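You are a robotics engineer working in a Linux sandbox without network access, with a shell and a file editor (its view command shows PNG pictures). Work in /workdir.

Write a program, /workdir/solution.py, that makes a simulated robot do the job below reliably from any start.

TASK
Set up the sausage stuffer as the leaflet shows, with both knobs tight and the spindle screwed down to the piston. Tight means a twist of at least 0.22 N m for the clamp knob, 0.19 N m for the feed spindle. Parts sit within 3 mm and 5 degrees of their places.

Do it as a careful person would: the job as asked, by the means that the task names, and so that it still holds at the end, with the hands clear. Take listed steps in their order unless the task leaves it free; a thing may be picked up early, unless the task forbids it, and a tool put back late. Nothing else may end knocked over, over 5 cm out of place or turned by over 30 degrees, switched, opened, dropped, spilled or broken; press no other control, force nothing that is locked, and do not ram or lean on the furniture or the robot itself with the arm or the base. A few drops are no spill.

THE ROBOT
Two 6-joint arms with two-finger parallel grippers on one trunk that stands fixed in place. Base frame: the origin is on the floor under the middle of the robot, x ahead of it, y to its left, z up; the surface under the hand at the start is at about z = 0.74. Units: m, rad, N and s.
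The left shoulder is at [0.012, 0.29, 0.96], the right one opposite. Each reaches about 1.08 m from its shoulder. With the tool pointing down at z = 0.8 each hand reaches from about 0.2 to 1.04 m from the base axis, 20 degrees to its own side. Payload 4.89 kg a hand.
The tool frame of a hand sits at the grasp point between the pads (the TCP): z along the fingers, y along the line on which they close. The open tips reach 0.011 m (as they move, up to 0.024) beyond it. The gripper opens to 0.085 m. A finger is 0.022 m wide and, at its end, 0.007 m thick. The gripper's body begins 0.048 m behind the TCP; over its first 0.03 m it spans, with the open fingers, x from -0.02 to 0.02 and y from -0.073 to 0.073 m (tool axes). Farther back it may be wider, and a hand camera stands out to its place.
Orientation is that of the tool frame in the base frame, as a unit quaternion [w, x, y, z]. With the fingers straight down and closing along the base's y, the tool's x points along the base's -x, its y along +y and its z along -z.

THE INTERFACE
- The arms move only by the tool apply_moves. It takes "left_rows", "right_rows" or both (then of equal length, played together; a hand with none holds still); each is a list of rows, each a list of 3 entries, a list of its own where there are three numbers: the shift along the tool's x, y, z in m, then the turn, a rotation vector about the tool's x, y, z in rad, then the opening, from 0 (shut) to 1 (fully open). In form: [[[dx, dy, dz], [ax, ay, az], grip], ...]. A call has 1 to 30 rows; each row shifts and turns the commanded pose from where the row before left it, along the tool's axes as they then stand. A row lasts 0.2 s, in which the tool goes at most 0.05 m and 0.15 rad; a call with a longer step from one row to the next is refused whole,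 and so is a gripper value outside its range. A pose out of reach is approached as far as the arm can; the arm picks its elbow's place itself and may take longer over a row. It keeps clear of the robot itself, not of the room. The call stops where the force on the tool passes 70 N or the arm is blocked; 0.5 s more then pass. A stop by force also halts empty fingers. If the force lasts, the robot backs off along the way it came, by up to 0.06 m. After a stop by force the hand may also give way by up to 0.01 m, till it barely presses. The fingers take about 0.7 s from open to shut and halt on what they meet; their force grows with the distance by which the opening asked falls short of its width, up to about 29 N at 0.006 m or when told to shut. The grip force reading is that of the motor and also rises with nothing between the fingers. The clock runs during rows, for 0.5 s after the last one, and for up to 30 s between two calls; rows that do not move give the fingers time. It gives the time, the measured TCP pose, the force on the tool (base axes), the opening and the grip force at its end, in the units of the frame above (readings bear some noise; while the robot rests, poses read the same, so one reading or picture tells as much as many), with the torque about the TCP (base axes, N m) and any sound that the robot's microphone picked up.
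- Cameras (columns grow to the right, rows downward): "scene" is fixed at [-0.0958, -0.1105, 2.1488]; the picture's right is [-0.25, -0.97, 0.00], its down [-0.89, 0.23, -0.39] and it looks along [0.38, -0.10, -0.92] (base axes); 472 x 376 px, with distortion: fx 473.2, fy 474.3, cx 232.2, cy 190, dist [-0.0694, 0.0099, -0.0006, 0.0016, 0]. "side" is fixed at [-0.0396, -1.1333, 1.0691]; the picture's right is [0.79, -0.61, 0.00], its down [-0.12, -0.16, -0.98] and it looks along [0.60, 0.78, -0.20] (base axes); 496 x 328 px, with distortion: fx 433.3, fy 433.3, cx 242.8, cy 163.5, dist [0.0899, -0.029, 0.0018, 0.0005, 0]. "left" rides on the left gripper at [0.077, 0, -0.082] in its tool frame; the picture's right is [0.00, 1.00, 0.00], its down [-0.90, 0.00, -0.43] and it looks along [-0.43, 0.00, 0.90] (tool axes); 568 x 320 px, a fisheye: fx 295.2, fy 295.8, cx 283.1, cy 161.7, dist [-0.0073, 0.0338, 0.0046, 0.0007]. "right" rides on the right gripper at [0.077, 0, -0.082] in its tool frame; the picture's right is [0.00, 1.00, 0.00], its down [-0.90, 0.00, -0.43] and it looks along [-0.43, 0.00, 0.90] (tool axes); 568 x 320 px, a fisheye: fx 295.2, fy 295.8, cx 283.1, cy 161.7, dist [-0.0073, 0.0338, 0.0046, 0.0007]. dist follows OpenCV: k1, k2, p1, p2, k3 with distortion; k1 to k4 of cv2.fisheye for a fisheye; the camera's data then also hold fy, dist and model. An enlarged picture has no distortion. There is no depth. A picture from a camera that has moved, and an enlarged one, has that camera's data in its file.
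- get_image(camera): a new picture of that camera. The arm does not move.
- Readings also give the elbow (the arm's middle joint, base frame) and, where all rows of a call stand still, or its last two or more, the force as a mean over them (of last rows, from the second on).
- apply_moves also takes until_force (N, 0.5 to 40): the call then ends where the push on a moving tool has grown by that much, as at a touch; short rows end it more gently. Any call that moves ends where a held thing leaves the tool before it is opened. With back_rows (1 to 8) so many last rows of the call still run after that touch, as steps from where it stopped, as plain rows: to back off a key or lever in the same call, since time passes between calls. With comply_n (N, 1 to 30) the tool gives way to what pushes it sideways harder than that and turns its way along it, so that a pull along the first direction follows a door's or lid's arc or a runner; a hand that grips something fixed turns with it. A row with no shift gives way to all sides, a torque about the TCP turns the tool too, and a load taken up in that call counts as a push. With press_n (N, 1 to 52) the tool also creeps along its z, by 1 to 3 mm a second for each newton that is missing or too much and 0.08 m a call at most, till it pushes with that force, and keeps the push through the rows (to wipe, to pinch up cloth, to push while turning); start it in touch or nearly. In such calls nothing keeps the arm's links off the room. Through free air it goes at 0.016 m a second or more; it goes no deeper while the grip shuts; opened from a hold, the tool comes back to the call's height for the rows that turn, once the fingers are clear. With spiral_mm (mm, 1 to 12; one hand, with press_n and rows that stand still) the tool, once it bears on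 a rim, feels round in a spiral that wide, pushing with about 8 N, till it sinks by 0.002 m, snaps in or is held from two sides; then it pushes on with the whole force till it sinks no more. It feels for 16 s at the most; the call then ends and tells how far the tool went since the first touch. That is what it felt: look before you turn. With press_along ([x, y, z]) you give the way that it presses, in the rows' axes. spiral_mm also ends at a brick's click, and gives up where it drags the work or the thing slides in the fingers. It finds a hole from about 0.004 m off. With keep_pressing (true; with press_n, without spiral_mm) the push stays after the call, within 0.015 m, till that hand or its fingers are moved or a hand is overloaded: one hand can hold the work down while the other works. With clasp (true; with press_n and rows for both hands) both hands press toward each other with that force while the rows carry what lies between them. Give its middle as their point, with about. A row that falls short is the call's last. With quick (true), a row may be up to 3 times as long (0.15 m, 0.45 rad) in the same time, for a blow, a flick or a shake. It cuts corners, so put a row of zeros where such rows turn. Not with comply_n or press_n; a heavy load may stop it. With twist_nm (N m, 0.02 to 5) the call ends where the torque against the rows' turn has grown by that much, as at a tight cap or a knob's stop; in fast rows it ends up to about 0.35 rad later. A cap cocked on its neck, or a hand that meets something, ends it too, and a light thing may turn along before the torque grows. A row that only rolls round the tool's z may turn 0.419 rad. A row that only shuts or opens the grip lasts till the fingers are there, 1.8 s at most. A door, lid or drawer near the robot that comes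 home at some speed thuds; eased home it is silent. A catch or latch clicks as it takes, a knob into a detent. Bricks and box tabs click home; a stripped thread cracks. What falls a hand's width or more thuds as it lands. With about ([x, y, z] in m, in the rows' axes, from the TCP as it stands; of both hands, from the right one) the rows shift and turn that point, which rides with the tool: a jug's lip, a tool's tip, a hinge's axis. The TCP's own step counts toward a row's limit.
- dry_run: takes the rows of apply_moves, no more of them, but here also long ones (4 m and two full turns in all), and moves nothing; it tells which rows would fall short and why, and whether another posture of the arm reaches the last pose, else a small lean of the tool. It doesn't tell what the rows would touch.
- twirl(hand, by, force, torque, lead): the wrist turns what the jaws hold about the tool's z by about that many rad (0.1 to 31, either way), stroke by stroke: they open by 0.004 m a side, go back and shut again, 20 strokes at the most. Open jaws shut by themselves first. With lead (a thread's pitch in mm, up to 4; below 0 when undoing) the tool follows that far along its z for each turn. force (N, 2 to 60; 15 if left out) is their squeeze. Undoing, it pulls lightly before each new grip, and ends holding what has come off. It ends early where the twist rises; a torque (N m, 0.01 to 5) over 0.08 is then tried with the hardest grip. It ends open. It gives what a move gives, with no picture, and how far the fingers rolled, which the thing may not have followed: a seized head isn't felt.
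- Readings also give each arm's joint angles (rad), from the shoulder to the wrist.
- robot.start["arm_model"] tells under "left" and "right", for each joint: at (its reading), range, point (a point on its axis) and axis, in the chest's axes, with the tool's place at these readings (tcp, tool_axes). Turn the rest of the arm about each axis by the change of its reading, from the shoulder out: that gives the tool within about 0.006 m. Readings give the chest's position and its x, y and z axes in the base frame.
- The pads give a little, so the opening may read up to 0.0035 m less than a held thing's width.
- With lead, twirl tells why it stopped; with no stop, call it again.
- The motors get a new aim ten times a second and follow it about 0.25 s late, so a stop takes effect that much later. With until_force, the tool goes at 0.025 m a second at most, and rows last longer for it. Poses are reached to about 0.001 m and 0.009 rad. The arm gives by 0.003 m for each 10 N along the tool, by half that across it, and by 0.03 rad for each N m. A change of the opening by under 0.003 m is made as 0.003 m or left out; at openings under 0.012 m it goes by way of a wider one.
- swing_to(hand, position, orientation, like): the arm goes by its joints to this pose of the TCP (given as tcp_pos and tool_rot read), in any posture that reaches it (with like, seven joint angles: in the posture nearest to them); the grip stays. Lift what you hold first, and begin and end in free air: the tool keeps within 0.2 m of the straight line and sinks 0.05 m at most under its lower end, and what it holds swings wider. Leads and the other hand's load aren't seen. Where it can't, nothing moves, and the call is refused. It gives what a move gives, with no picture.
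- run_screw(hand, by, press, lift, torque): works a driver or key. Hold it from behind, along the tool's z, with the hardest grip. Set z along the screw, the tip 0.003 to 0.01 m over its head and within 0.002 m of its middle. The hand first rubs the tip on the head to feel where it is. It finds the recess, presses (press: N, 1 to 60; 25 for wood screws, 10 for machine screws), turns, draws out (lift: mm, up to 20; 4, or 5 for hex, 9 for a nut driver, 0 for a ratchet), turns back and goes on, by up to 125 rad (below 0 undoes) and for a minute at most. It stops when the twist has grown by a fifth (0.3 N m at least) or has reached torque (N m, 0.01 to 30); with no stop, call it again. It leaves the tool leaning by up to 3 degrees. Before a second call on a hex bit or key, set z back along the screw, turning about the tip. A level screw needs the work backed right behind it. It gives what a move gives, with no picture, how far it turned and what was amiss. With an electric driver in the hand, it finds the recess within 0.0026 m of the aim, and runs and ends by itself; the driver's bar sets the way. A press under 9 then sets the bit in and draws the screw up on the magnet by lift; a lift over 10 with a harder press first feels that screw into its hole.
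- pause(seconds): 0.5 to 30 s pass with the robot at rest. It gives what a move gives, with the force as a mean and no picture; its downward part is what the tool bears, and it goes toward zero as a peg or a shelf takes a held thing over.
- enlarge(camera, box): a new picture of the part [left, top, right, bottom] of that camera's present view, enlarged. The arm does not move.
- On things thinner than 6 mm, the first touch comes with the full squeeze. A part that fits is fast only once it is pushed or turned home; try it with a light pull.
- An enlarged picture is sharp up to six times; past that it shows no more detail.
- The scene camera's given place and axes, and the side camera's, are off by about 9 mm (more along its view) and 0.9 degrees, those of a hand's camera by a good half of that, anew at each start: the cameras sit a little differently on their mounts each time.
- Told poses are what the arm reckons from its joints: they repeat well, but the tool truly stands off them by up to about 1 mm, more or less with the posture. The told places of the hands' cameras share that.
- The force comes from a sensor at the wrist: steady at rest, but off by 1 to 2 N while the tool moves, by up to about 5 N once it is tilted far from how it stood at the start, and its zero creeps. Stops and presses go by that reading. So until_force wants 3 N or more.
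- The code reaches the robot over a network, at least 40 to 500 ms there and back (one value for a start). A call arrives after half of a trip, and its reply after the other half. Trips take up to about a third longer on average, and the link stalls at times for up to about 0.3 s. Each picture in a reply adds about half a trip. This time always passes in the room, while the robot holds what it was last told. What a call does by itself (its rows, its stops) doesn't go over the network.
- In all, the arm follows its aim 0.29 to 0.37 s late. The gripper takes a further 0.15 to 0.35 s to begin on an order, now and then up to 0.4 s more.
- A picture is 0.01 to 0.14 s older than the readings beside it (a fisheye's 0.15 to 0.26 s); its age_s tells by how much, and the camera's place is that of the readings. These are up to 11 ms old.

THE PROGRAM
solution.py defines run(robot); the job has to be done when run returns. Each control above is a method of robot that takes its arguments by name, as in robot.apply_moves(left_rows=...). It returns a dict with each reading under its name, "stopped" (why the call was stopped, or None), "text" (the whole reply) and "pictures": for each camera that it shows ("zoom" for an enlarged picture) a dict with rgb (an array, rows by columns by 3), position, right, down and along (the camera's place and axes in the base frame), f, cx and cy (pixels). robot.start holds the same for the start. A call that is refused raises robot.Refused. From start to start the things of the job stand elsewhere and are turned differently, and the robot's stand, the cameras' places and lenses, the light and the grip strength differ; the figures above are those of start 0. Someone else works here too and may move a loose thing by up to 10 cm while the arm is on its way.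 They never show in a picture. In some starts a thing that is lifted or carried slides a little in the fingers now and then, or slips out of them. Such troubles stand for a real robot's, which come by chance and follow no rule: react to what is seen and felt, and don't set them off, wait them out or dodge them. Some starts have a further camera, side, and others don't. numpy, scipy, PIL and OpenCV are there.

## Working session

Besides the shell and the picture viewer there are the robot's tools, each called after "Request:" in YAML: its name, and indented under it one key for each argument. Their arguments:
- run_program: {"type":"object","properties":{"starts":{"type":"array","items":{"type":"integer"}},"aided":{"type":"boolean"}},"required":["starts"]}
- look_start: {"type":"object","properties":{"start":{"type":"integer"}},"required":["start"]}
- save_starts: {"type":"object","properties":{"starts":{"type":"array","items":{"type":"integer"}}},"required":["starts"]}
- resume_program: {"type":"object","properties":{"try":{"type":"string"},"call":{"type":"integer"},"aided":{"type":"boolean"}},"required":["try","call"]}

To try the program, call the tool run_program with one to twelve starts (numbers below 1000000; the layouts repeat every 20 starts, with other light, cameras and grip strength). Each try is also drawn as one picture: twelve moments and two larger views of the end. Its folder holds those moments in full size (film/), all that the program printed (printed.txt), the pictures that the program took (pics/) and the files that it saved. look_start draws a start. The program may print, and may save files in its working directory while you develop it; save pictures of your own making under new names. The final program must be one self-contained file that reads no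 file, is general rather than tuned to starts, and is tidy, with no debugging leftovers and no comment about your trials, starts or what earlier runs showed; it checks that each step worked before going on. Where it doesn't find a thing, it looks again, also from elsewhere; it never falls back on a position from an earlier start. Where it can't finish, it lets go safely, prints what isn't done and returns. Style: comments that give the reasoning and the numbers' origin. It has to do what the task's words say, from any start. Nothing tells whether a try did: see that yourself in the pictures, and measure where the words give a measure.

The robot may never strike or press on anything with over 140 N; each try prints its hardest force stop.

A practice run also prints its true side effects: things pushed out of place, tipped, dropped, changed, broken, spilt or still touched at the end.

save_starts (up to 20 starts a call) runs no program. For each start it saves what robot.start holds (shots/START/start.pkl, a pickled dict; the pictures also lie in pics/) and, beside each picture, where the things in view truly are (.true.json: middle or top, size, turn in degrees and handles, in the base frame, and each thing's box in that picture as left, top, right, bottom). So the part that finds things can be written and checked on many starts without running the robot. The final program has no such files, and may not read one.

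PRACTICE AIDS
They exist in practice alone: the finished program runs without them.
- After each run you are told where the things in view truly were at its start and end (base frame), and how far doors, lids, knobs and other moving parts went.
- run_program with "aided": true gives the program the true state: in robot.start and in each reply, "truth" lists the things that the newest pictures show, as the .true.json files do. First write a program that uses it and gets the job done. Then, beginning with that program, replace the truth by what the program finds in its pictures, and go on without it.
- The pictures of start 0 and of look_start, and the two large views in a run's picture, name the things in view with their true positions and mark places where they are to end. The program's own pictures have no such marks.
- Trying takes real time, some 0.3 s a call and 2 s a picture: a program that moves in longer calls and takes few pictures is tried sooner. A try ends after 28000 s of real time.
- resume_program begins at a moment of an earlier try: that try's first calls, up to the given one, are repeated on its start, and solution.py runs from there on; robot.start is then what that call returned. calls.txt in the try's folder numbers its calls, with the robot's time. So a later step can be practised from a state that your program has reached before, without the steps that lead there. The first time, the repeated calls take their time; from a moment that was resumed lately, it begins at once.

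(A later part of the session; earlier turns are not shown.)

View /workdir/runs/043_start149/film.png

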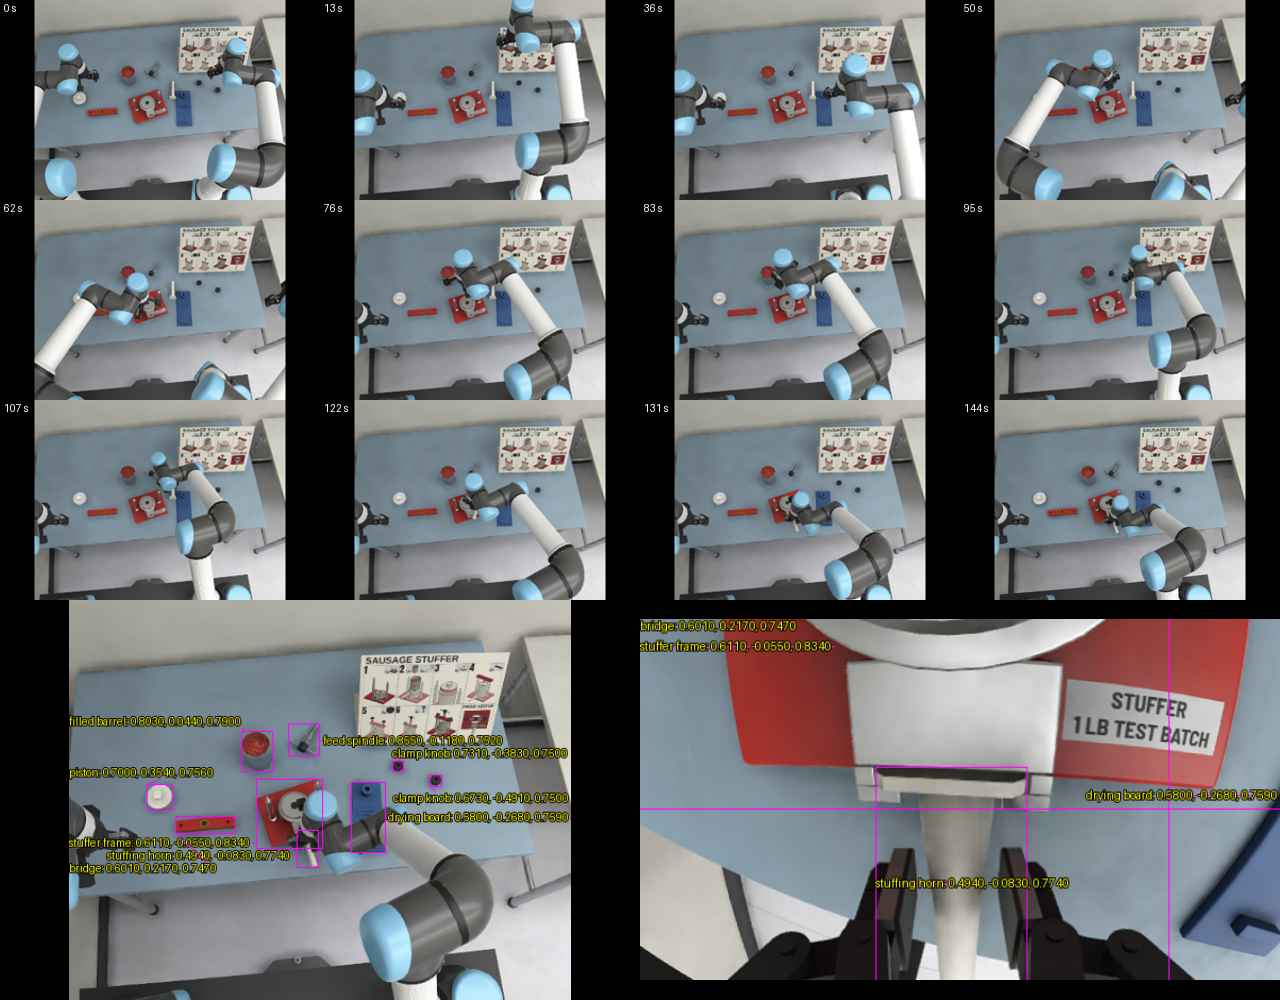

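View /workdir/runs/043_start150/film.png

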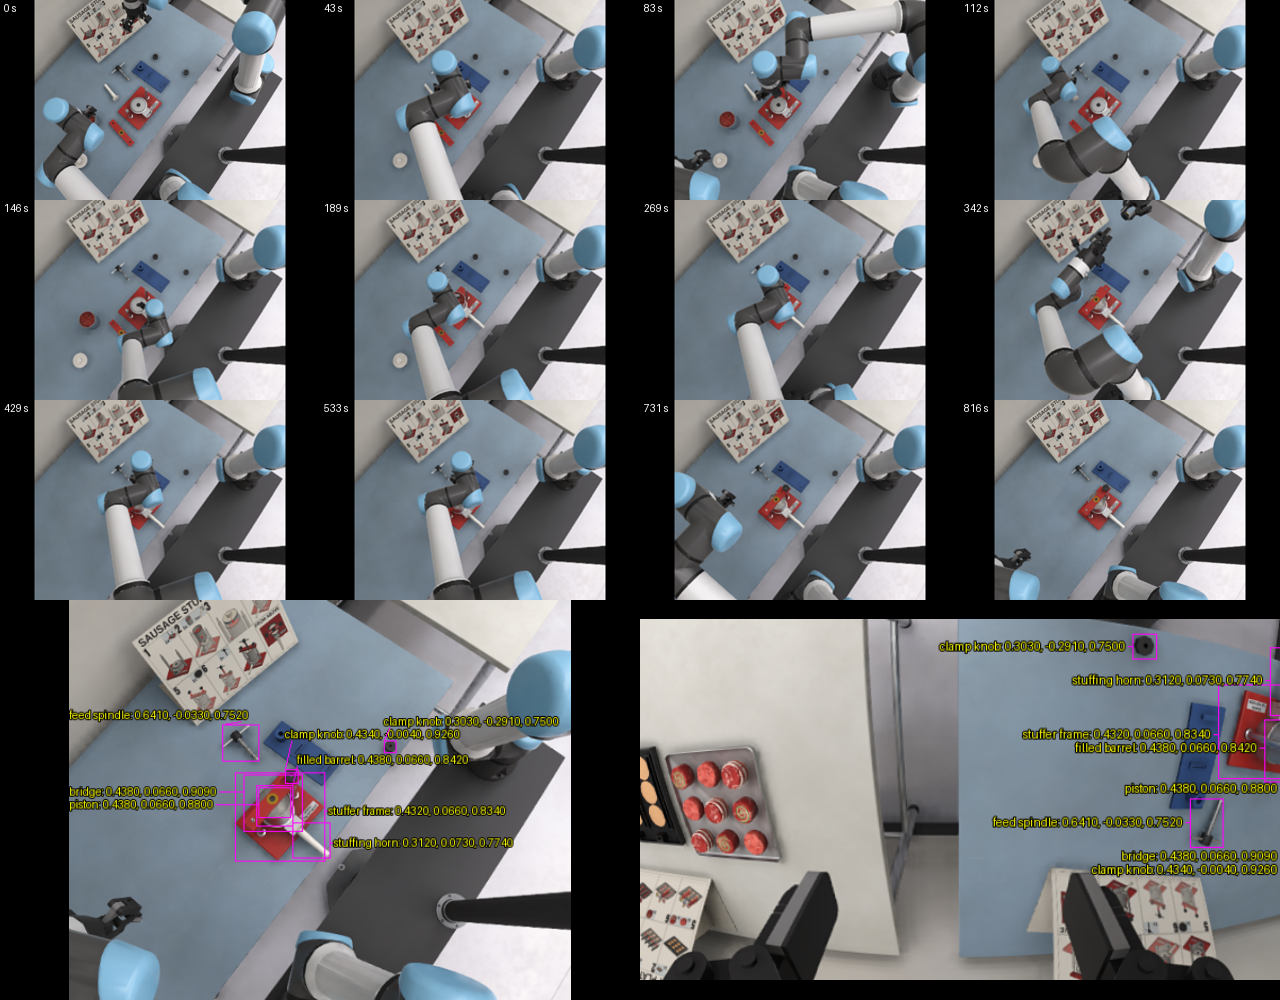

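```bash
cd /workdir && cat src/b_arm.py src/g_job.py
```

```text
# ----------------------------------------------------------------------------
# Arms
# ----------------------------------------------------------------------------

MAX_GAP = 0.085
ROW_TURN = 0.14         # rad a row; the interface allows 0.15
ROW_ROLL = 0.40         # rad a row about the tool's z alone; it allows 0.419
JOINT_MARGIN = 0.02     # rad kept from the ends of the joints' ranges


class Kinematics:
    """The arm's joints, from robot.start["arm_model"], to tell beforehand what is in reach."""

    def __init__(self, model, chest):
        self.used = [i for i, (low, high) in enumerate(model["range"]) if high > low]
        self.at = np.array(model["at"])[self.used]
        self.low, self.high = (np.array(model["range"])[self.used] + (JOINT_MARGIN, -JOINT_MARGIN)).T
        self.points = apply(chest, np.array(model["point"])[self.used])
        self.axes = unit(np.array(model["axis"])[self.used]) @ chest[:3, :3].T
        x, _, z = np.array(model["tool_axes"])
        self.tool = chest @ frame_from(model["tcp"], z, x)

    def roll(self, q):
        """The last joint's angle, counted about the tool's z (one arm's readings are mirrored)."""
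        return q[5] * np.sign(self.axes[5] @ self.tool[:3, 2])

    def forward(self, q):
        """The tool's pose, and a point and the direction of each joint's axis."""
        T, points, axes = np.eye(4), [], []
        for point, axis, angle in zip(self.points, self.axes, q - self.at):
            points.append(T[:3, :3] @ point + T[:3, 3])
            axes.append(T[:3, :3] @ axis)
            step = turn(axis * angle)
            step[:3, 3] = point - step[:3, :3] @ point
            T = T @ step
        return T @ self.tool, np.array(points), np.array(axes)

    def solve(self, goal, q):
        """Joint angles near q that reach the goal, or None."""
        q = np.array(q, float)
        for _ in range(30):
            T, points, axes = self.forward(q)
            miss = np.r_[goal[:3, 3] - T[:3, 3], cv2.Rodrigues(goal[:3, :3] @ T[:3, :3].T)[0].ravel()]
            if np.abs(miss).max() < 1e-3:
                return q
            J = np.vstack([np.cross(axes, T[:3, 3] - points).T, axes.T])
            step = np.linalg.solve(J.T @ J + 1e-4 * np.eye(6), J.T @ miss)
            q += step / max(1.0, np.abs(step).max() / 0.5)
        return None

    def allowed(self, q):
        """Inside the ranges, with the wrist's axes well apart and the elbow neither straight nor folded up."""
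        return (q is not None and (q > self.low).all() and (q < self.high).all()
                and 0.12 < q[2] < 2.755 and abs(math.sin(q[4])) > 0.3)

    def posture(self, goal):
        """Joint angles at the goal, in the same posture as at the start; None if it is out of reach."""
        q = self.at
        for T in between(self.tool, goal, roll_between(self.tool, goal), (0.35, 0.7, 1)):
            found = self.solve(T, q)
            q = q if found is None else found
        if found is not None:
            found[5] = wrap(found[5])
        return found if self.allowed(found) else None

    def follow(self, poses, q):
        """Joint angles at the end of a path, or None if some pose of it is out of reach."""
        for T in poses:
            q = self.solve(T, q)
            if not self.allowed(q):
                return None
        return q


def between(A, B, roll, fractions):
    """Poses on the straight way from A to B: the tool's z swings the short way while the tool rolls by `roll`."""
    lean = swing(A[:3, 2], B[:3, 2])
    return [pose(A[:3, 3] + s * (B[:3, 3] - A[:3, 3]), (turn(lean * s) @ A @ turn(EZ * roll * s))[:3, :3])
            for s in fractions]


def roll_between(A, B):
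    return yaw_of(inv(turn(swing(A[:3, 2], B[:3, 2])) @ A) @ B)


class Arm:
    def __init__(self, robot, side):
        start = robot.start
        self.robot, self.side = robot, side
        chest = pose(start["chest position"], np.array(start["chest axes"]).T)
        self.joints = Kinematics(start["arm_model"][side], chest)
        self.grip = 1.0
        self.read(start)

    def read(self, reply):
        def value(name):
            return np.array(reply[f"{self.side}_{name}"], float)

        self.T = pose(value("tcp_pos"), Rotation.from_quat(np.roll(value("tool_rot"), -1)).as_matrix())
        self.q = value("joint angles")[self.joints.used]
        self.force = value("mean force" if f"{self.side}_mean force" in reply else "contact_force")
        self.torque = value("torque")
        self.gap = float(value("finger_gap"))
        self.stopped = reply.get("stopped")
        self.aim = self.T       # the commanded pose, as far as it is known
        self.reply = reply
        return reply

    @property
    def position(self):
        return self.T[:3, 3].copy()

    @property
    def roll(self):
        return self.joints.roll(self.q)

    def route(self, start, goal, q):
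        """The roll with which a straight move reaches the goal, and the joints there; None if none does."""
        short = roll_between(start, goal)
        for roll in sorted((short, short - 2 * math.pi, short + 2 * math.pi), key=abs):
            # The steps are short enough for the solver to stay in one posture.
            span = max(gap_between(start, goal)[0] / 0.15, angle_between(start[:3, 2], goal[:3, 2]) / 0.4,
                       abs(roll) / 1.5)
            end = self.joints.follow(between(start, goal, roll, np.linspace(0, 1, int(span) + 2)[1:]), q)
            if end is not None:
                return roll, end
        return None

    def path(self, goals, speed=0.04):
        """One pose a row on straight legs through the goals, each begun and ended gently; None if out of reach."""
        poses, start, q = [], self.aim, self.q
        for goal in goals:
            route = self.route(start, goal, q)
            if route is None:
                return None
            roll, q = route
            angle = math.hypot(roll, angle_between(start[:3, 2], goal[:3, 2]))
            count = math.ceil(max(gap_between(start, goal)[0] / speed, angle / ROW_TURN))
            steps = np.r_[1 / 3, 2 / 3, np.ones(count - 1), 2 / 3, 1 / 3] if count > 1 else np.ones(1)
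            poses += between(start, goal, roll, np.cumsum(steps) / steps.sum())
            start = goal
        return poses

    def row(self, step=np.eye(4)):
        return [[float(v) for v in step[:3, 3]], [float(v) for v in rotvec(step)], float(self.grip)]

    def rows_through(self, poses):
        return [self.row(inv(A) @ B) for A, B in zip([self.aim] + poses, poses)]

    def confirms(self, poses):
        """Whether the robot, which also knows its body and its other arm, can follow these poses."""
        rows = self.rows_through(poses[::-math.ceil(len(poses) / 30)][::-1])
        try:
            return "fall short" not in self.robot.dry_run(**{f"{self.side}_rows": rows})["text"]
        except self.robot.Refused:
            return False

    def play(self, rows, **options):
        """Runs rows, 30 to a call, until one call is stopped."""
        for first in range(0, len(rows), 30):
            before = aim = self.aim
            for step, angle, _ in rows[first:first + 30]:
                aim = aim @ pose(step) @ turn(angle)
            self.read(self.robot.apply_moves(**{f"{self.side}_rows": rows[first:first + 30]}, **options))
            if self.stopped:
                break
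            # The joints stick up to 1 mm from their aim. After a short move the sum of the rows therefore tells
            # the commanded pose better than the reading does, which then counts for a third.
            miss = inv(aim) @ self.T
            if gap_between(before, aim)[0] < 0.06 and gap_between(aim, self.T)[0] < 0.002:
                self.aim = aim @ pose(miss[:3, 3] / 3) @ turn(rotvec(miss) / 3)

    def move(self, *goals, speed=0.04, rest=1, **options):
        """Straight moves at `speed` m a row, then a rest of some rows."""
        poses = self.path(goals, speed)
        if poses is None:
            raise Failed(f"the {self.side} hand cannot reach {np.round(goals[-1][:3, 3], 3)}")
        self.play(self.rows_through(poses) + [self.row()] * rest, **options)

    def settle(self, goal, point, tolerance=0.35 * MM):
        """Moves to the goal, and hops there anew until a point of the tool (its own axes) is right, seen from above.

        The tolerance is about a third of the parts' play.
        """
        self.move(goal, speed=0.01, rest=2)
        for _ in range(4):
            if np.linalg.norm((apply(self.T, point) - apply(goal, point))[:2]) < tolerance:
                break
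            self.move(moved(goal, 0.004 * EZ), goal, speed=0.004, rest=2)

    def aim_gap(self, gap):
        """Sets the opening for the rows to come; 0 is the full grip."""
        self.grip = float(np.clip(gap / MAX_GAP, 0, 1))

    def set_gap(self, gap):
        self.aim_gap(gap)
        self.play([self.row()] * 3)


# ----------------------------------------------------------------------------
# Looking
# ----------------------------------------------------------------------------

# Two halves of a hand camera's picture above the fingers, and the places (x, y) from which each hand overlooks its
# half of the table. At this height the fingertips are 0.18 m above the leaflet, the tallest thing.
SURVEY_BOXES = ((40, 0, 330, 215), (238, 0, 528, 215))
SURVEY_PLACES = {"right": ((0.72, -0.28), (0.48, -0.28)), "left": ((0.72, 0.26), (0.48, 0.26))}
SURVEY_HEIGHT = 1.2
SURVEY_SHIFTS = ((0, 0), (0.05, 0.08), (-0.05, -0.08))     # each further overview is taken from elsewhere
CAMERA_ERROR = (0.008,) * 3 + (0.012,) * 3                 # a little more than the 5 mm and 0.5 degrees that are told


def table_colour(views):
    """The median colour over the middle of the table, most of which is bare."""
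    x, y = np.meshgrid(np.linspace(0.45, 0.95, 50), np.linspace(-0.55, 0.45, 100))
    points = np.column_stack([x.ravel(), y.ravel(), np.full(x.size, TABLE_Z)])
    pixels = [view.project(points) for view in views]
    return np.median(np.vstack([view.colours(p[view.holds(p)][None])[0] for view, p in zip(views, pixels)]), axis=0)


def table_outline(views, things):
    """An upright prism round the things and round all spots that look like bare table for 0.06 m to each side."""
    top = TopView(views, TABLE_Z, 0.01)
    bare = cv2.erode(np.uint8(top.maps["table"] > 0.8), np.ones((13, 13), np.uint8))
    spots = np.vstack([top.corner + top.cell * np.argwhere(bare.T), [thing.middle[:2] for thing in things]])
    return Solid([(*spot / MM, z) for spot in spots[ConvexHull(spots).vertices] for z in (-1000, 2000)])


class Workplace:
    def __init__(self, robot):
        self.robot = robot
        self.things = [Thing(kind) for kind in
                       ("frame", "board", "barrel", "bridge", "piston", "horn", "spindle", "knob", "knob", "leaflet")]
        (self.frame, self.board, self.barrel, self.bridge, self.piston, self.horn, self.spindle,
         *self.knobs, self.leaflet) = self.things
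        self.parts = self.things[2:-1]
        self.hands = self.left, self.right = [Hand(robot, side, self.things) for side in ("left", "right")]
        self.fitted = []        # the parts that sit on the frame
        self.space = Thing("work space")
        self.shifts, self.overviews = itertools.cycle(SURVEY_SHIFTS), {}

    def other(self, hand):
        return self.left if hand is self.right else self.right

    def parking(self, hand):
        """Out of the other hand's way. The left one stays 0.38 m from the frame, well short of the wall beside it."""
        y = -0.6 if hand is self.right else 0.28 if self.frame.T is None else max(0.28, self.frame.T[1, 3] + 0.38)
        return tool_down((0.42, y, SURVEY_HEIGHT), math.pi)

    def park(self, hand):
        if gap_between(hand.T, self.parking(hand))[0] > 0.01:
            hand.travel([self.parking(hand)])

    def overview(self):
        """Pictures of the whole table, in colours relative to the table's."""
        views, aside = [], np.array(next(self.shifts))
        for hand in self.hands:
            if self.frame.T is None:
                hand.move(tool_down((*hand.position[:2], SURVEY_HEIGHT), math.pi), rest=0)
            else:
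                self.park(hand)
        for hand in self.hands:
            taken = []
            for place in SURVEY_PLACES[hand.side]:
                hand.move(tool_down((*(place + aside), SURVEY_HEIGHT), math.pi), rest=2)
                taken += [hand.view(hand.picture(box)) for box in SURVEY_BOXES]
            colour = table_colour(taken)
            hand.table_colour = hand.table_colour * colour
            for view in taken:
                view.rgb /= np.float32(colour)
            self.overviews[hand] = taken
            views += taken
        return views

    def survey(self):
        """Finds everything that is not yet put together."""
        views = self.overview()
        self.leaflet.T = find_leaflet(views)
        for thing in self.things[:-1]:
            if not (self.fitted and thing in [self.frame, *self.fitted]):
                self.recognise(thing, views)
        missing = [thing.kind for thing in self.things if thing.T is None]
        if missing:
            raise Failed(f"not seen: {', '.join(missing)}")
        self.table = table_outline(views, self.things)

    def refine_survey(self):
        """Once the cameras are calibrated, all the overview's pictures agree, and together they also show heights."""
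        for hand, views in self.overviews.items():
            for view in views:
                view.fix = hand.fix
        for thing in (self.board, *self.parts):
            T, share = fit(thing.shape, thing.T, sum(self.overviews.values(), []), thing.freedom, 0.012)
            if share > 0.4:
                thing.T = T

    def is_plate(self, thing, T):
        """Whether what passes for the bridge at T is only a strip of the frame's plate, which is as red."""
        if thing is not self.bridge or self.frame.T is None:
            return False
        return np.mean(OVER_PLATE.distance(apply(inv(self.frame.T) @ T, thing.points)) < 0) > 0.75

    def recognise(self, thing, views):
        """Takes the best match that is not some other thing (the spindle's hub, for one, looks like a knob)."""
        rivals = [other for other in self.parts if thing.kind == "knob" and other is not thing and other.T is not None]
        matches = [match for view in views for match in find(thing.search_name, thing.shape, view)]
        for _, T in sorted(matches, key=lambda match: -match[0]):
            apart = all(other.clearance(apply(T, [thing.centre]), 0.02) > 0.006 for other in rivals)
            if apart and not self.is_plate(thing, T):
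                thing.T = T
                return True
        return False

    def lookouts(self, hand, thing, distance, rolls=(0, 90, -90)):
        """Poses that aim the tool at a thing: those with the freest view first, and of these the near and upright."""
        outward = unit(np.r_[(thing.middle - hand.joints.points[0])[:2], 0])
        points, hiders = apply(thing.T, thing.points[::3]), hand.hiders(thing)
        poses = []
        for back, lean in itertools.product((distance, distance + 0.08), np.array([0, 15, -15, 30]) * DEG):
            z = math.sin(lean) * outward - math.cos(lean) * EZ
            poses += [frame_from(thing.middle - back * z, z, -outward) @ turn(EZ * roll * DEG) for roll in rolls]
        poses.sort(key=lambda T: -round(3 * in_sight((T @ hand.mount)[:3, 3], points, hiders).mean()))
        return (T for T in poses if hand.clearance([T], MAX_GAP, loaded=True) > 0.02)

    def calibrate(self, hand):
        """Finds how the hand's camera truly sits, from four pictures of the frame.

        Between the first three only the last joint turns, so the arm's own errors are the same in all of them.
        The fourth, from 0.1 m aside, shows how the camera is turned about that joint's axis.
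        """
        self.park(self.other(hand))
        middle = self.frame.T[:3, 3] + 0.02 * EZ
        first = hand.travel(self.lookouts(hand, self.frame, 0.215, rolls=[0]))
        views = []
        for roll in (0, 115, -115):
            hand.move(first @ turn(EZ * roll * DEG), rest=2)
            views.append(hand.shoot(middle, 0.16))
        hand.travel(sorted((hand.T @ shift(y=y) for y in (0.1, -0.1)), key=lambda T: T[0, 3]))
        views.append(hand.shoot(middle, 0.16))
        shape = self.frame.shape
        rough, on_table = (0.02, 0.02, 0.01, 0.02, 0.02, 0.1), (0.02, 0.02, 1e-4, 0.002, 0.002, 0.1)
        T, share = best_fit(shape, variants("frame", self.frame.T), views[:1], rough, 0.012)
        for reach in (0.035, 0.008):    # a camera that is 15 mm off shows the frame 30 mm off after a half turn
            T, share = fit(shape, upright((*T[:2, 3], TABLE_Z), yaw_of(T)), views, on_table, reach, CAMERA_ERROR)
        if share < 0.7:
            self.search(hand, self.frame)
            raise Failed("the frame is not where it was")
        self.frame.T, hand.fix = T, views[0].fix

    def check(self, hand, thing, reach, earlier=()):
        """Fits a thing in a new picture. Returns all its pictures so far, or none if it is not where it was."""
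        view = hand.shoot(thing.middle, thing.radius + 0.025, thing)
        T, share = thing.fit([view], reach)
        if share < 0.5 or self.is_plate(thing, T):
            return []
        thing.T = T
        if earlier:
            # Pictures from elsewhere tell the distance better, provided that they show the thing at the same place.
            T, joint_share = thing.fit([view, *earlier], reach)
            if joint_share > max(0.5, share - 0.2):
                thing.T = T
                return [view, *earlier]
        return [view]

    def locate(self, hand, thing):
        """Fits a thing from 0.16 m above it, after searching for it if it is not where it was."""
        self.park(self.other(hand))
        hand.aim_gap(MAX_GAP)
        for _ in range(3):
            first = hand.travel(self.lookouts(hand, thing, 0.16))
            views = self.check(hand, thing, 0.012)
            if views and thing.freedom is LOOSE:
                # It may lean on something. A quarter turn moves the camera by 0.11 m, which shows its height.
                hand.travel(T for T in self.lookouts(hand, thing, 0.16) if gap_between(T, first)[1] > 60 * DEG)
                views = self.check(hand, thing, 0.008, views)
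            if views:
                return views
            self.search(hand, thing)
        raise Failed(f"the {thing.kind} is not clear to see")

    def search(self, hand, thing):
        """Looks for a thing 0.12 m round its last place, and then all over the table."""
        hand.travel(self.lookouts(hand, thing, 0.3))
        if not self.recognise(thing, [hand.shoot(thing.middle, thing.radius + 0.12)]):
            if not self.recognise(thing, self.overview()):
                raise Failed(f"the {thing.kind} is nowhere to be seen")
            self.park(self.other(hand))
```

```bash
cd /workdir && cat src/h_pick.py
```

```text
# ----------------------------------------------------------------------------
# Taking parts up, handing them over and putting them down
# ----------------------------------------------------------------------------

def grasp_at(point, z, x, width, depth, penalty=0.0):
    """Fingers along z whose tips, shut on `width`, reach `depth` past the point (all in mm)."""
    tcp = np.array(point) * MM + unit(z) * (depth * MM - fingertips(width * MM))
    return Grasp(frame_from(tcp, z, x), width * MM, penalty)


def level(degrees):
    return np.array([math.cos(degrees * DEG), math.sin(degrees * DEG), 0])


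# The grasps by which screws are turned. The spindle is taken by its hub, with the handle between the fingers. Turned
# by 30 degrees, the handle leaves the camera a view of the screw and is about to bear on the pads' edges.
SCREW_GRASPS = {"knob": [grasp_at((0, 0, 20), -EZ, level(a + 22.5), 31.4, 14) for a in range(0, 360, 45)],
                "spindle": [grasp_at((0, 0, 108), -EZ, level(a - 30), 30, 21) for a in (0, 180)]}


def grasps(kind, T):
    """The ways to take a part up that lies at T."""
    down = -T[2, :3]
    bearing = math.atan2(down[1], down[0]) / DEG
    if kind == "frame":
        return [grasp_at((0, -61, SLOT_TOP), -EZ, side * EY, 48, 22) for side in (-1, 1)]      # by the outlet's block
    if kind == "barrel":
        # Wider than the jaws, so it is pinched by its wall; the tips stay 6 mm above the meat.
        return [grasp_at(41.5 * level(a) + 100 * EZ, -EZ, level(a + side), 4, 22)
                for a in range(0, 360, 20) for side in (90, -90)]
    if kind == "piston":
        return [grasp_at((0, 0, 32), -EZ, level(a), 26, 14) for a in range(0, 360, 20)]
    if kind == "bridge":
        # One that has tumbled is taken off its middle, which leaves the other hand room to take it over.
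        places = (0, -20, 20) if T[2, 2] > 0.7 else (-28, 28)
        z = max((EZ, -EZ, EY, -EY), key=lambda axis: axis @ down)
        height, width, depth = (14, 34, 11) if z[2] else (34, 14, 24)
        return [grasp_at((x, 0, 7) - z * height / 2, z, side * EX, width, depth, abs(x) / 4)
                for side in (1, -1) for x in places]
    if kind == "knob":
        # One that has tumbled is taken from straight above, by any two flats that stand upright.
        flats = [y for y in (level(a + 22.5) for a in range(0, 360, 45)) if abs(y @ down) < 0.3 and T[2, 2] < 0.9]
        return SCREW_GRASPS[kind] + [
            grasp_at(KNOB_HEAD * EZ, down - y * (y @ down), np.cross(y, down), 31.4, depth, 8 - depth)
            for y in flats for depth in (8, 5.5, 3.5)]
    if kind == "spindle":
        return SCREW_GRASPS[kind] if T[2, 2] > 0.8 else [
            grasp_at((0, 0, z), level(bearing), side * EZ, 14, depth, abs(z - 52) / 4 + 7 - depth)
            for z in (52, 44, 60, 36, 68, 28, 20) for side in (1, -1) for depth in (7, 5)]
    # The horn's flange has to stand square in its slot. If the horn lies rolled, the tool leans by that much in
    # all: a share of it now, the rest at the slot.
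    square = 90 * round(bearing / 90)
    found = [grasp_at((0, 0, z), level(square + share * (bearing - square)), side * EZ, 18, depth,
                      abs(z - 45) / 6 + 8 - depth + abs((share - 0.5) * (bearing - square)) / 4 + 12 * (side > 0))
             for z in (45, 35, 65) for side in (1, -1) for depth in (8, 5) for share in (0, 0.5, 1)]
    return [Grasp(g.local @ turn(EZ * a * DEG), g.width, g.penalty + abs(a) / 2) for g in found for a in (0, -8, 8)]


def leaning(grasp, angle):
    """The grasp tipped about the line on which the fingers close, with their leading corners as deep as before."""
    corner = shift(x=math.copysign(0.011, -angle), z=fingertips(grasp.width))
    return grasp._replace(local=grasp.local @ corner @ turn(EY * angle) @ inv(corner))


def anyhow(hand, grasp):
    return True


class Picker(Workplace):
    def finger_room(self, hand, thing, T, grasp, opening):
        """The room round the open hand, up to 12 mm, on a part at T. The fingers fit into the barrel with it."""
        inside = self.barrel.clearance(apply(T, [thing.centre]), 0.01) < 0
        poses = [T @ grasp.local @ shift(z=z) for z in (0, -0.02, -0.045)]
        return hand.clearance(poses, grasp.width + opening, [thing, self.barrel] if inside else [thing], cap=0.012)

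    def open_grasps(self, hand, thing, T, candidates):
        """Those of the grasps on a part at T that are in reach and clear of everything, the roomiest first.

        Only where there are none, as close by the frame, does the tool lean away or do the fingers open less.
        """
        options = []
        for opening, leans in itertools.product((FINGER_ROOM, 0.008), ((0,), (22, -22), (35, -35))):
            for grasp, lean in itertools.product(candidates, leans):
                grasp = leaning(grasp, lean * DEG)._replace(opening=opening)
                tool = T @ grasp.local
                fingers = np.vstack([hand_shape(round((grasp.width + more) / MM))[1] for more in (0, opening)])
                q = hand.posture(tool) if apply(tool, fingers)[:, 2].min() > TABLE_Z + MM else None
                if q is not None and hand.posture(tool @ shift(z=-0.1)) is not None:
                    room = self.finger_room(hand, thing, T, grasp, opening)
                    if room > 0:
                        options.append((min(room / MM, 10) - grasp.penalty - 0.5 * abs(q[5]), grasp))
            if options:
                break
        return [grasp for _, grasp in sorted(options, key=lambda item: -item[0])]

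    def choice(self, thing, T, tests, hands, candidates=None):
        """The hand and grasp that pass the first test that any do, the nearer hand first; else that hand and None."""
        hands = sorted(hands, key=lambda hand: np.linalg.norm(hand.joints.points[0] - T[:3, 3]))
        candidates = candidates or grasps(thing.kind, T)
        options = functools.lru_cache(None)(lambda hand: self.open_grasps(hand, thing, T, candidates))
        passing = ((hand, grasp) for suits in tests for hand in hands for grasp in options(hand) if suits(hand, grasp))
        return next(passing, (hands[0], None))

    def seize(self, thing, *tests):
        """Looks from 0.16 m and again from just above the grasp, and grips. Returns the hand; None if none can."""
        looker = self.choice(thing, thing.T, tests, self.hands)[0]
        views = self.locate(looker, thing)
        hand, grasp = self.choice(thing, thing.T, tests, self.hands)
        if grasp is None:
            return None
        if hand is not looker:
            # Each arm has its own errors, so it goes by its own pictures.
            views = self.locate(hand, thing)
        hand.travel([thing.T @ grasp.local @ shift(z=-0.05)])
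        if not self.check(hand, thing, 0.004, views):
            self.search(hand, thing)
            raise Failed(f"the {thing.kind} was moved")
        grasp = self.choice(thing, thing.T, tests, [hand])[1]
        if grasp is None:
            return None
        if gap_between(hand.T, thing.T @ grasp.local @ shift(z=-0.05))[1] > 0.1:
            hand.travel([thing.T @ grasp.local @ shift(z=-0.05)])
        hand.take(thing, grasp)
        return hand

    def way_out(self, hand):
        """The poses by which the held part is drawn out from under the fitted horn; none if it does not lie there."""
        def caught(T):
            rising = [apply(moved(T, z * EZ) @ hand.hold, hand.held.points) for z in np.arange(0, 0.05, 0.008)]
            return self.horn.clearance(np.vstack(rising), 0.01) < 0.003

        if self.horn not in self.fitted or not caught(hand.T):
            return []
        low = moved(hand.T, 0.002 * EZ)
        for distance, bearing in itertools.product((0.02, 0.04, 0.06), range(0, 360, 45)):
            way = [moved(low, step * level(bearing)) for step in np.arange(0.01, distance + MM, 0.01)]
            if not caught(way[-1]) and hand.clearance(way, hand.gap, loaded=True) > 0:
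                return [low, way[-1]]
        return []

    def lift(self, hand):
        """Raises the held part by 0.05 m, and lays it back if it no longer sits in the fingers as it was taken.

        The screws are not judged so, since the fingers may hide most of them.
        """
        thing, way = hand.held, self.way_out(hand)
        low = way[-1] if way else hand.T
        hand.move(*way, moved(low, 0.05 * EZ), speed=0.015, rest=2)
        if thing.kind not in SCREW_GRASPS and hand.measure_hold() < 0.35:
            hand.move(low, speed=0.002, rest=0, until_force=4)
            hand.let_go()
            thing.fallen = True
            raise Failed(f"the {thing.kind} has turned in the fingers")

    def fetch(self, thing, *tests):
        """Takes a part up, unless a hand has it already."""
        for hand in self.hands:
            if hand.held is thing:
                return hand
        hand = self.seize(thing, *tests)
        if hand:
            self.lift(hand)
        return hand

    def meeting(self, giver, thing, grasp, holds):
        """Where the other hand can take a part over by one of `holds`: the part's pose and that grasp, or None.

        Both tools lean in alike from their own sides: by 45 degrees if the grasps are square to each other, and
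        level if they face each other. The more they lean, the higher they meet, since the wrists then hang lower.
        """
        def open_to(hand, tool):
            q = hand.posture(tool)
            return (q is not None and hand.clearance([tool], 0.05, [thing]) >= 0.03
                    and hand.route(tool, self.parking(hand), q))

        def safety(spot):
            """A part that slips here should land neither on the frame nor by the table's edge."""
            inside = -self.table.distance(np.array([[*spot, TABLE_Z]]))[0]
            return min(np.linalg.norm(spot - self.frame.middle[:2]), 0.25) + min(inside, 0.06)

        taker, side = self.other(giver), 1 if giver is self.right else -1
        spots = sorted(itertools.product((0.5, 0.6, 0.7), (-0.24, -0.12, 0, 0.12)),       # where both arms reach
                       key=lambda spot: 0.1 * side * spot[1] - safety(spot))
        own_solids = hand_shape(round(grasp.width / MM))[0]
        for hold in holds:
            a, b = grasp.local[:3, 2], hold.local[:3, 2]
            points = apply(inv(grasp.local) @ hold.local, hand_shape(round((hold.width + FINGER_ROOM) / MM))[1])
            if a @ b > 0.8 or min(solid.distance(points).min() for solid in own_solids) < 0.002:
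                continue
            own = frame_from(thing.centre, a - b, a + b if a @ b > -0.9 else -grasp.local[:3, 0])
            height = TABLE_Z + 0.22 - 0.21 * min(0, a @ b)
            for bearing, spot in itertools.product((90, 60, 120), spots):
                T = frame_from((*spot, height), side * level(bearing), -EZ) @ inv(own)
                if all(open_to(hand, T @ g.local @ shift(z=z))
                       for hand, g in ((giver, grasp), (taker, hold)) for z in (0, -0.1)):
                    return T, hold
        return None

    def hand_over(self, giver, T, hold):
        thing, taker = giver.held, self.other(giver)
        self.park(taker)
        giver.travel([T @ inv(giver.hold)])
        giver.measure_hold()
        thing.T = giver.T @ giver.hold
        taker.aim_gap(hold.width + FINGER_ROOM)
        taker.travel([thing.T @ hold.local @ shift(z=-0.1)])
        taker.take(thing, hold)
        giver.let_go()
        self.park(giver)
        return taker

    def free_spots(self, hand, near):
        """Poses for the held part on bare table: the nearest first, but all the roomy ones before the others.

        The part is turned as it hangs from an upright tool, and then set level if that takes less than 37 degrees.
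        The spots keep 0.12 m more from the table's left edge, where the forearm would come near the wall.
        """
        thing = hand.held
        others = hand.others() + [self.space]
        places = [p for p in itertools.product(np.arange(0.36, 0.9, 0.03), np.arange(-0.5, 0.5, 0.03), [TABLE_Z])
                  if self.table.distance(np.array([p, p + 0.12 * EY])).max() < 0]
        places.sort(key=lambda p: np.linalg.norm((p - near)[:2]))
        for room, place, yaw in itertools.product((0.045, 0.02), places, (0, 90, -90, 180)):
            T = tool_down((0, 0, 0), yaw_of(hand.T) + yaw * DEG) @ hand.hold
            tilt = wrap(angle_between(T[:3, 2], EZ), 90 * DEG)
            T = turn(unit(np.cross(T[:3, 2], EZ)) * tilt) @ T if abs(tilt) < 37 * DEG else T
            T = moved(T, place - np.r_[apply(T, thing.centre)[:2], apply(T, thing.points)[:, 2].min()])
            if (all(other.clearance(apply(T, thing.points[::3]), room) >= room for other in others)
                    and hand.posture(T @ inv(hand.hold)) is not None
                    and self.finger_room(hand, thing, T, hand.grasp, FINGER_ROOM) > 0.008):
                yield T

    def put_down(self, hand, near, good=lambda T: True):
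        """Lowers the held part by feel onto a free spot that is `good`."""
        if hand.has_hub:
            # Held by its hub it cannot be laid flat, so it goes back to the other hand first.
            meeting = self.meeting(hand, self.spindle, hand.grasp, grasps("spindle", SEARCH["spindle"].rest))
            if meeting is None:
                raise Failed("the spindle cannot be laid down")
            hand = self.hand_over(hand, *meeting)
        hand.measure_hold()
        spots = filter(good, itertools.islice(self.free_spots(hand, near), 80))
        above = hand.travel(moved(T @ inv(hand.hold), 0.025 * EZ) for T in spots)
        hand.move(moved(above, -0.035 * EZ), speed=0.002, rest=0, until_force=4)
        if not hand.stopped:
            raise Failed(f"the {hand.held.kind} has not touched the table")
        hand.let_go()

    def set_aside(self, thing):
        hand = self.fetch(thing, anyhow)
        if hand is None:
            raise Failed(f"no hand can move the {thing.kind}")
        self.put_down(hand, hand.position)

    def drag(self, thing):
        """Draws a part 0.04 m under the shut fingertips, the way that leaves it the most room."""
        points, others = apply(thing.T, thing.points), self.left.others([thing])
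        step = max((0.04 * level(a) for a in range(0, 360, 15)),
                   key=lambda step: min(other.clearance(points + step, 0.05) for other in others))
        top = thing.middle - EZ * entries(thing.middle + EZ, thing.middle[None], [(thing.shape, thing.T)]).min()
        touches = [Grasp(inv(thing.T) @ tool_down(top + fingertips(0) * EZ, a * DEG), 0.0) for a in range(0, 360, 30)]

        def reaches(hand, touch):
            return hand.posture(moved(thing.T @ touch.local, step)) is not None

        hand, touch = self.choice(thing, thing.T, [reaches], self.hands, touches)
        if touch is None or thing is self.barrel:       # the barrel would topple
            raise Failed(f"no hand finds a hold on the {thing.kind}")
        self.park(self.other(hand))
        hand.aim_gap(0)
        above = hand.travel([moved(thing.T @ touch.local, 0.02 * EZ)])
        hand.move(moved(above, -0.028 * EZ), speed=0.002, rest=0, until_force=4)
        if hand.stopped:
            hand.move(moved(hand.T, step), speed=0.004, press_n=10, press_along=(-hand.T[2, :3]).tolist())
            thing.T, thing.fallen = moved(thing.T, step), True
        hand.move(moved(hand.T, 0.04 * EZ), speed=0.02)

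    def make_room(self, thing):
        """Frees a part that offers no hold: a loose neighbour is set aside, but from the frame it is drawn away."""
        points = apply(thing.T, thing.points)
        loose = [other for other in self.parts if other is not thing and other not in self.fitted]
        hemming = [other for other in loose if other.clearance(points, 0.06) < 0.06]
        if hemming and self.frame.clearance(points, 0.02) > 0.015:
            self.set_aside(min(hemming, key=lambda other: np.linalg.norm(other.middle - thing.middle)))
        else:
            self.drag(thing)

    def seatings(self, hand, thing, grasp, targets):
        """The targets at which the hand can set the part down, held so, and let go: the roomiest first.

        The last joint should then be near its middle, or for a screw near its lower end, with a long stroke ahead.
        """
        wrist = -2.6 if thing.kind in SCREW_GRASPS else 0.0
        most_lean = (47 if thing is self.horn else 20) * DEG        # the horn may lie rolled by up to 45 degrees
        found = []
        for target in targets:
            tool = target @ grasp.local
            q = hand.posture(tool) if angle_between(tool[:3, 2], -EZ) < most_lean else None
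            # On its way there the part may have to pass over the frame's studs.
            rise = max(0.022, TABLE_Z + STUD_TOP * MM + 0.008 - apply(target, thing.points)[:, 2].min())
            if q is not None and hand.posture(moved(tool, rise * EZ)) is not None:
                room = self.finger_room(hand, thing, target, grasp, 0.012)
                if room > 0.002:
                    found.append((room / MM - abs(hand.joints.roll(q) - wrist), target))
        return [target for _, target in sorted(found, key=lambda item: -item[0])]

    def bring(self, thing, targets):
        """Returns a hand that holds the part so that it can set it on one of the targets.

        That is the hand that takes it up, or the other one after a hand-over (the lying spindle, a tumbled knob or
        bridge). Where neither will do, the part is first carried toward the middle, between the arms.
        """
        def direct(hand, grasp):
            return self.seatings(hand, thing, grasp, targets)

        @functools.lru_cache(None)
        def holds(hand):
            upright_grasps = grasps(thing.kind, targets[0]) if thing.kind in ("knob", "spindle", "bridge") else []
            return [grasp for grasp in upright_grasps if direct(hand, grasp)]

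        def handed(hand, grasp):
            return self.meeting(hand, thing, grasp, holds(self.other(hand)))

        if thing.fallen and np.linalg.norm((thing.middle - apply(targets[0], thing.centre))[:2]) < 0.01:
            thing.T = targets[0]    # it slipped right above its place, so it is looked for there first
        for _ in range(3):
            hand = self.fetch(thing, direct, handed, anyhow)
            if hand is None:
                self.make_room(thing)
            elif direct(hand, hand.grasp):
                return hand
            elif meeting := handed(hand, hand.grasp):
                return self.hand_over(hand, *meeting)
            else:
                self.put_down(hand, np.array([0.55, 0, TABLE_Z]),
                              lambda T: self.choice(thing, T, (direct, handed), self.hands)[1])
        raise Failed(f"no hand can carry the {thing.kind} to its place")
```

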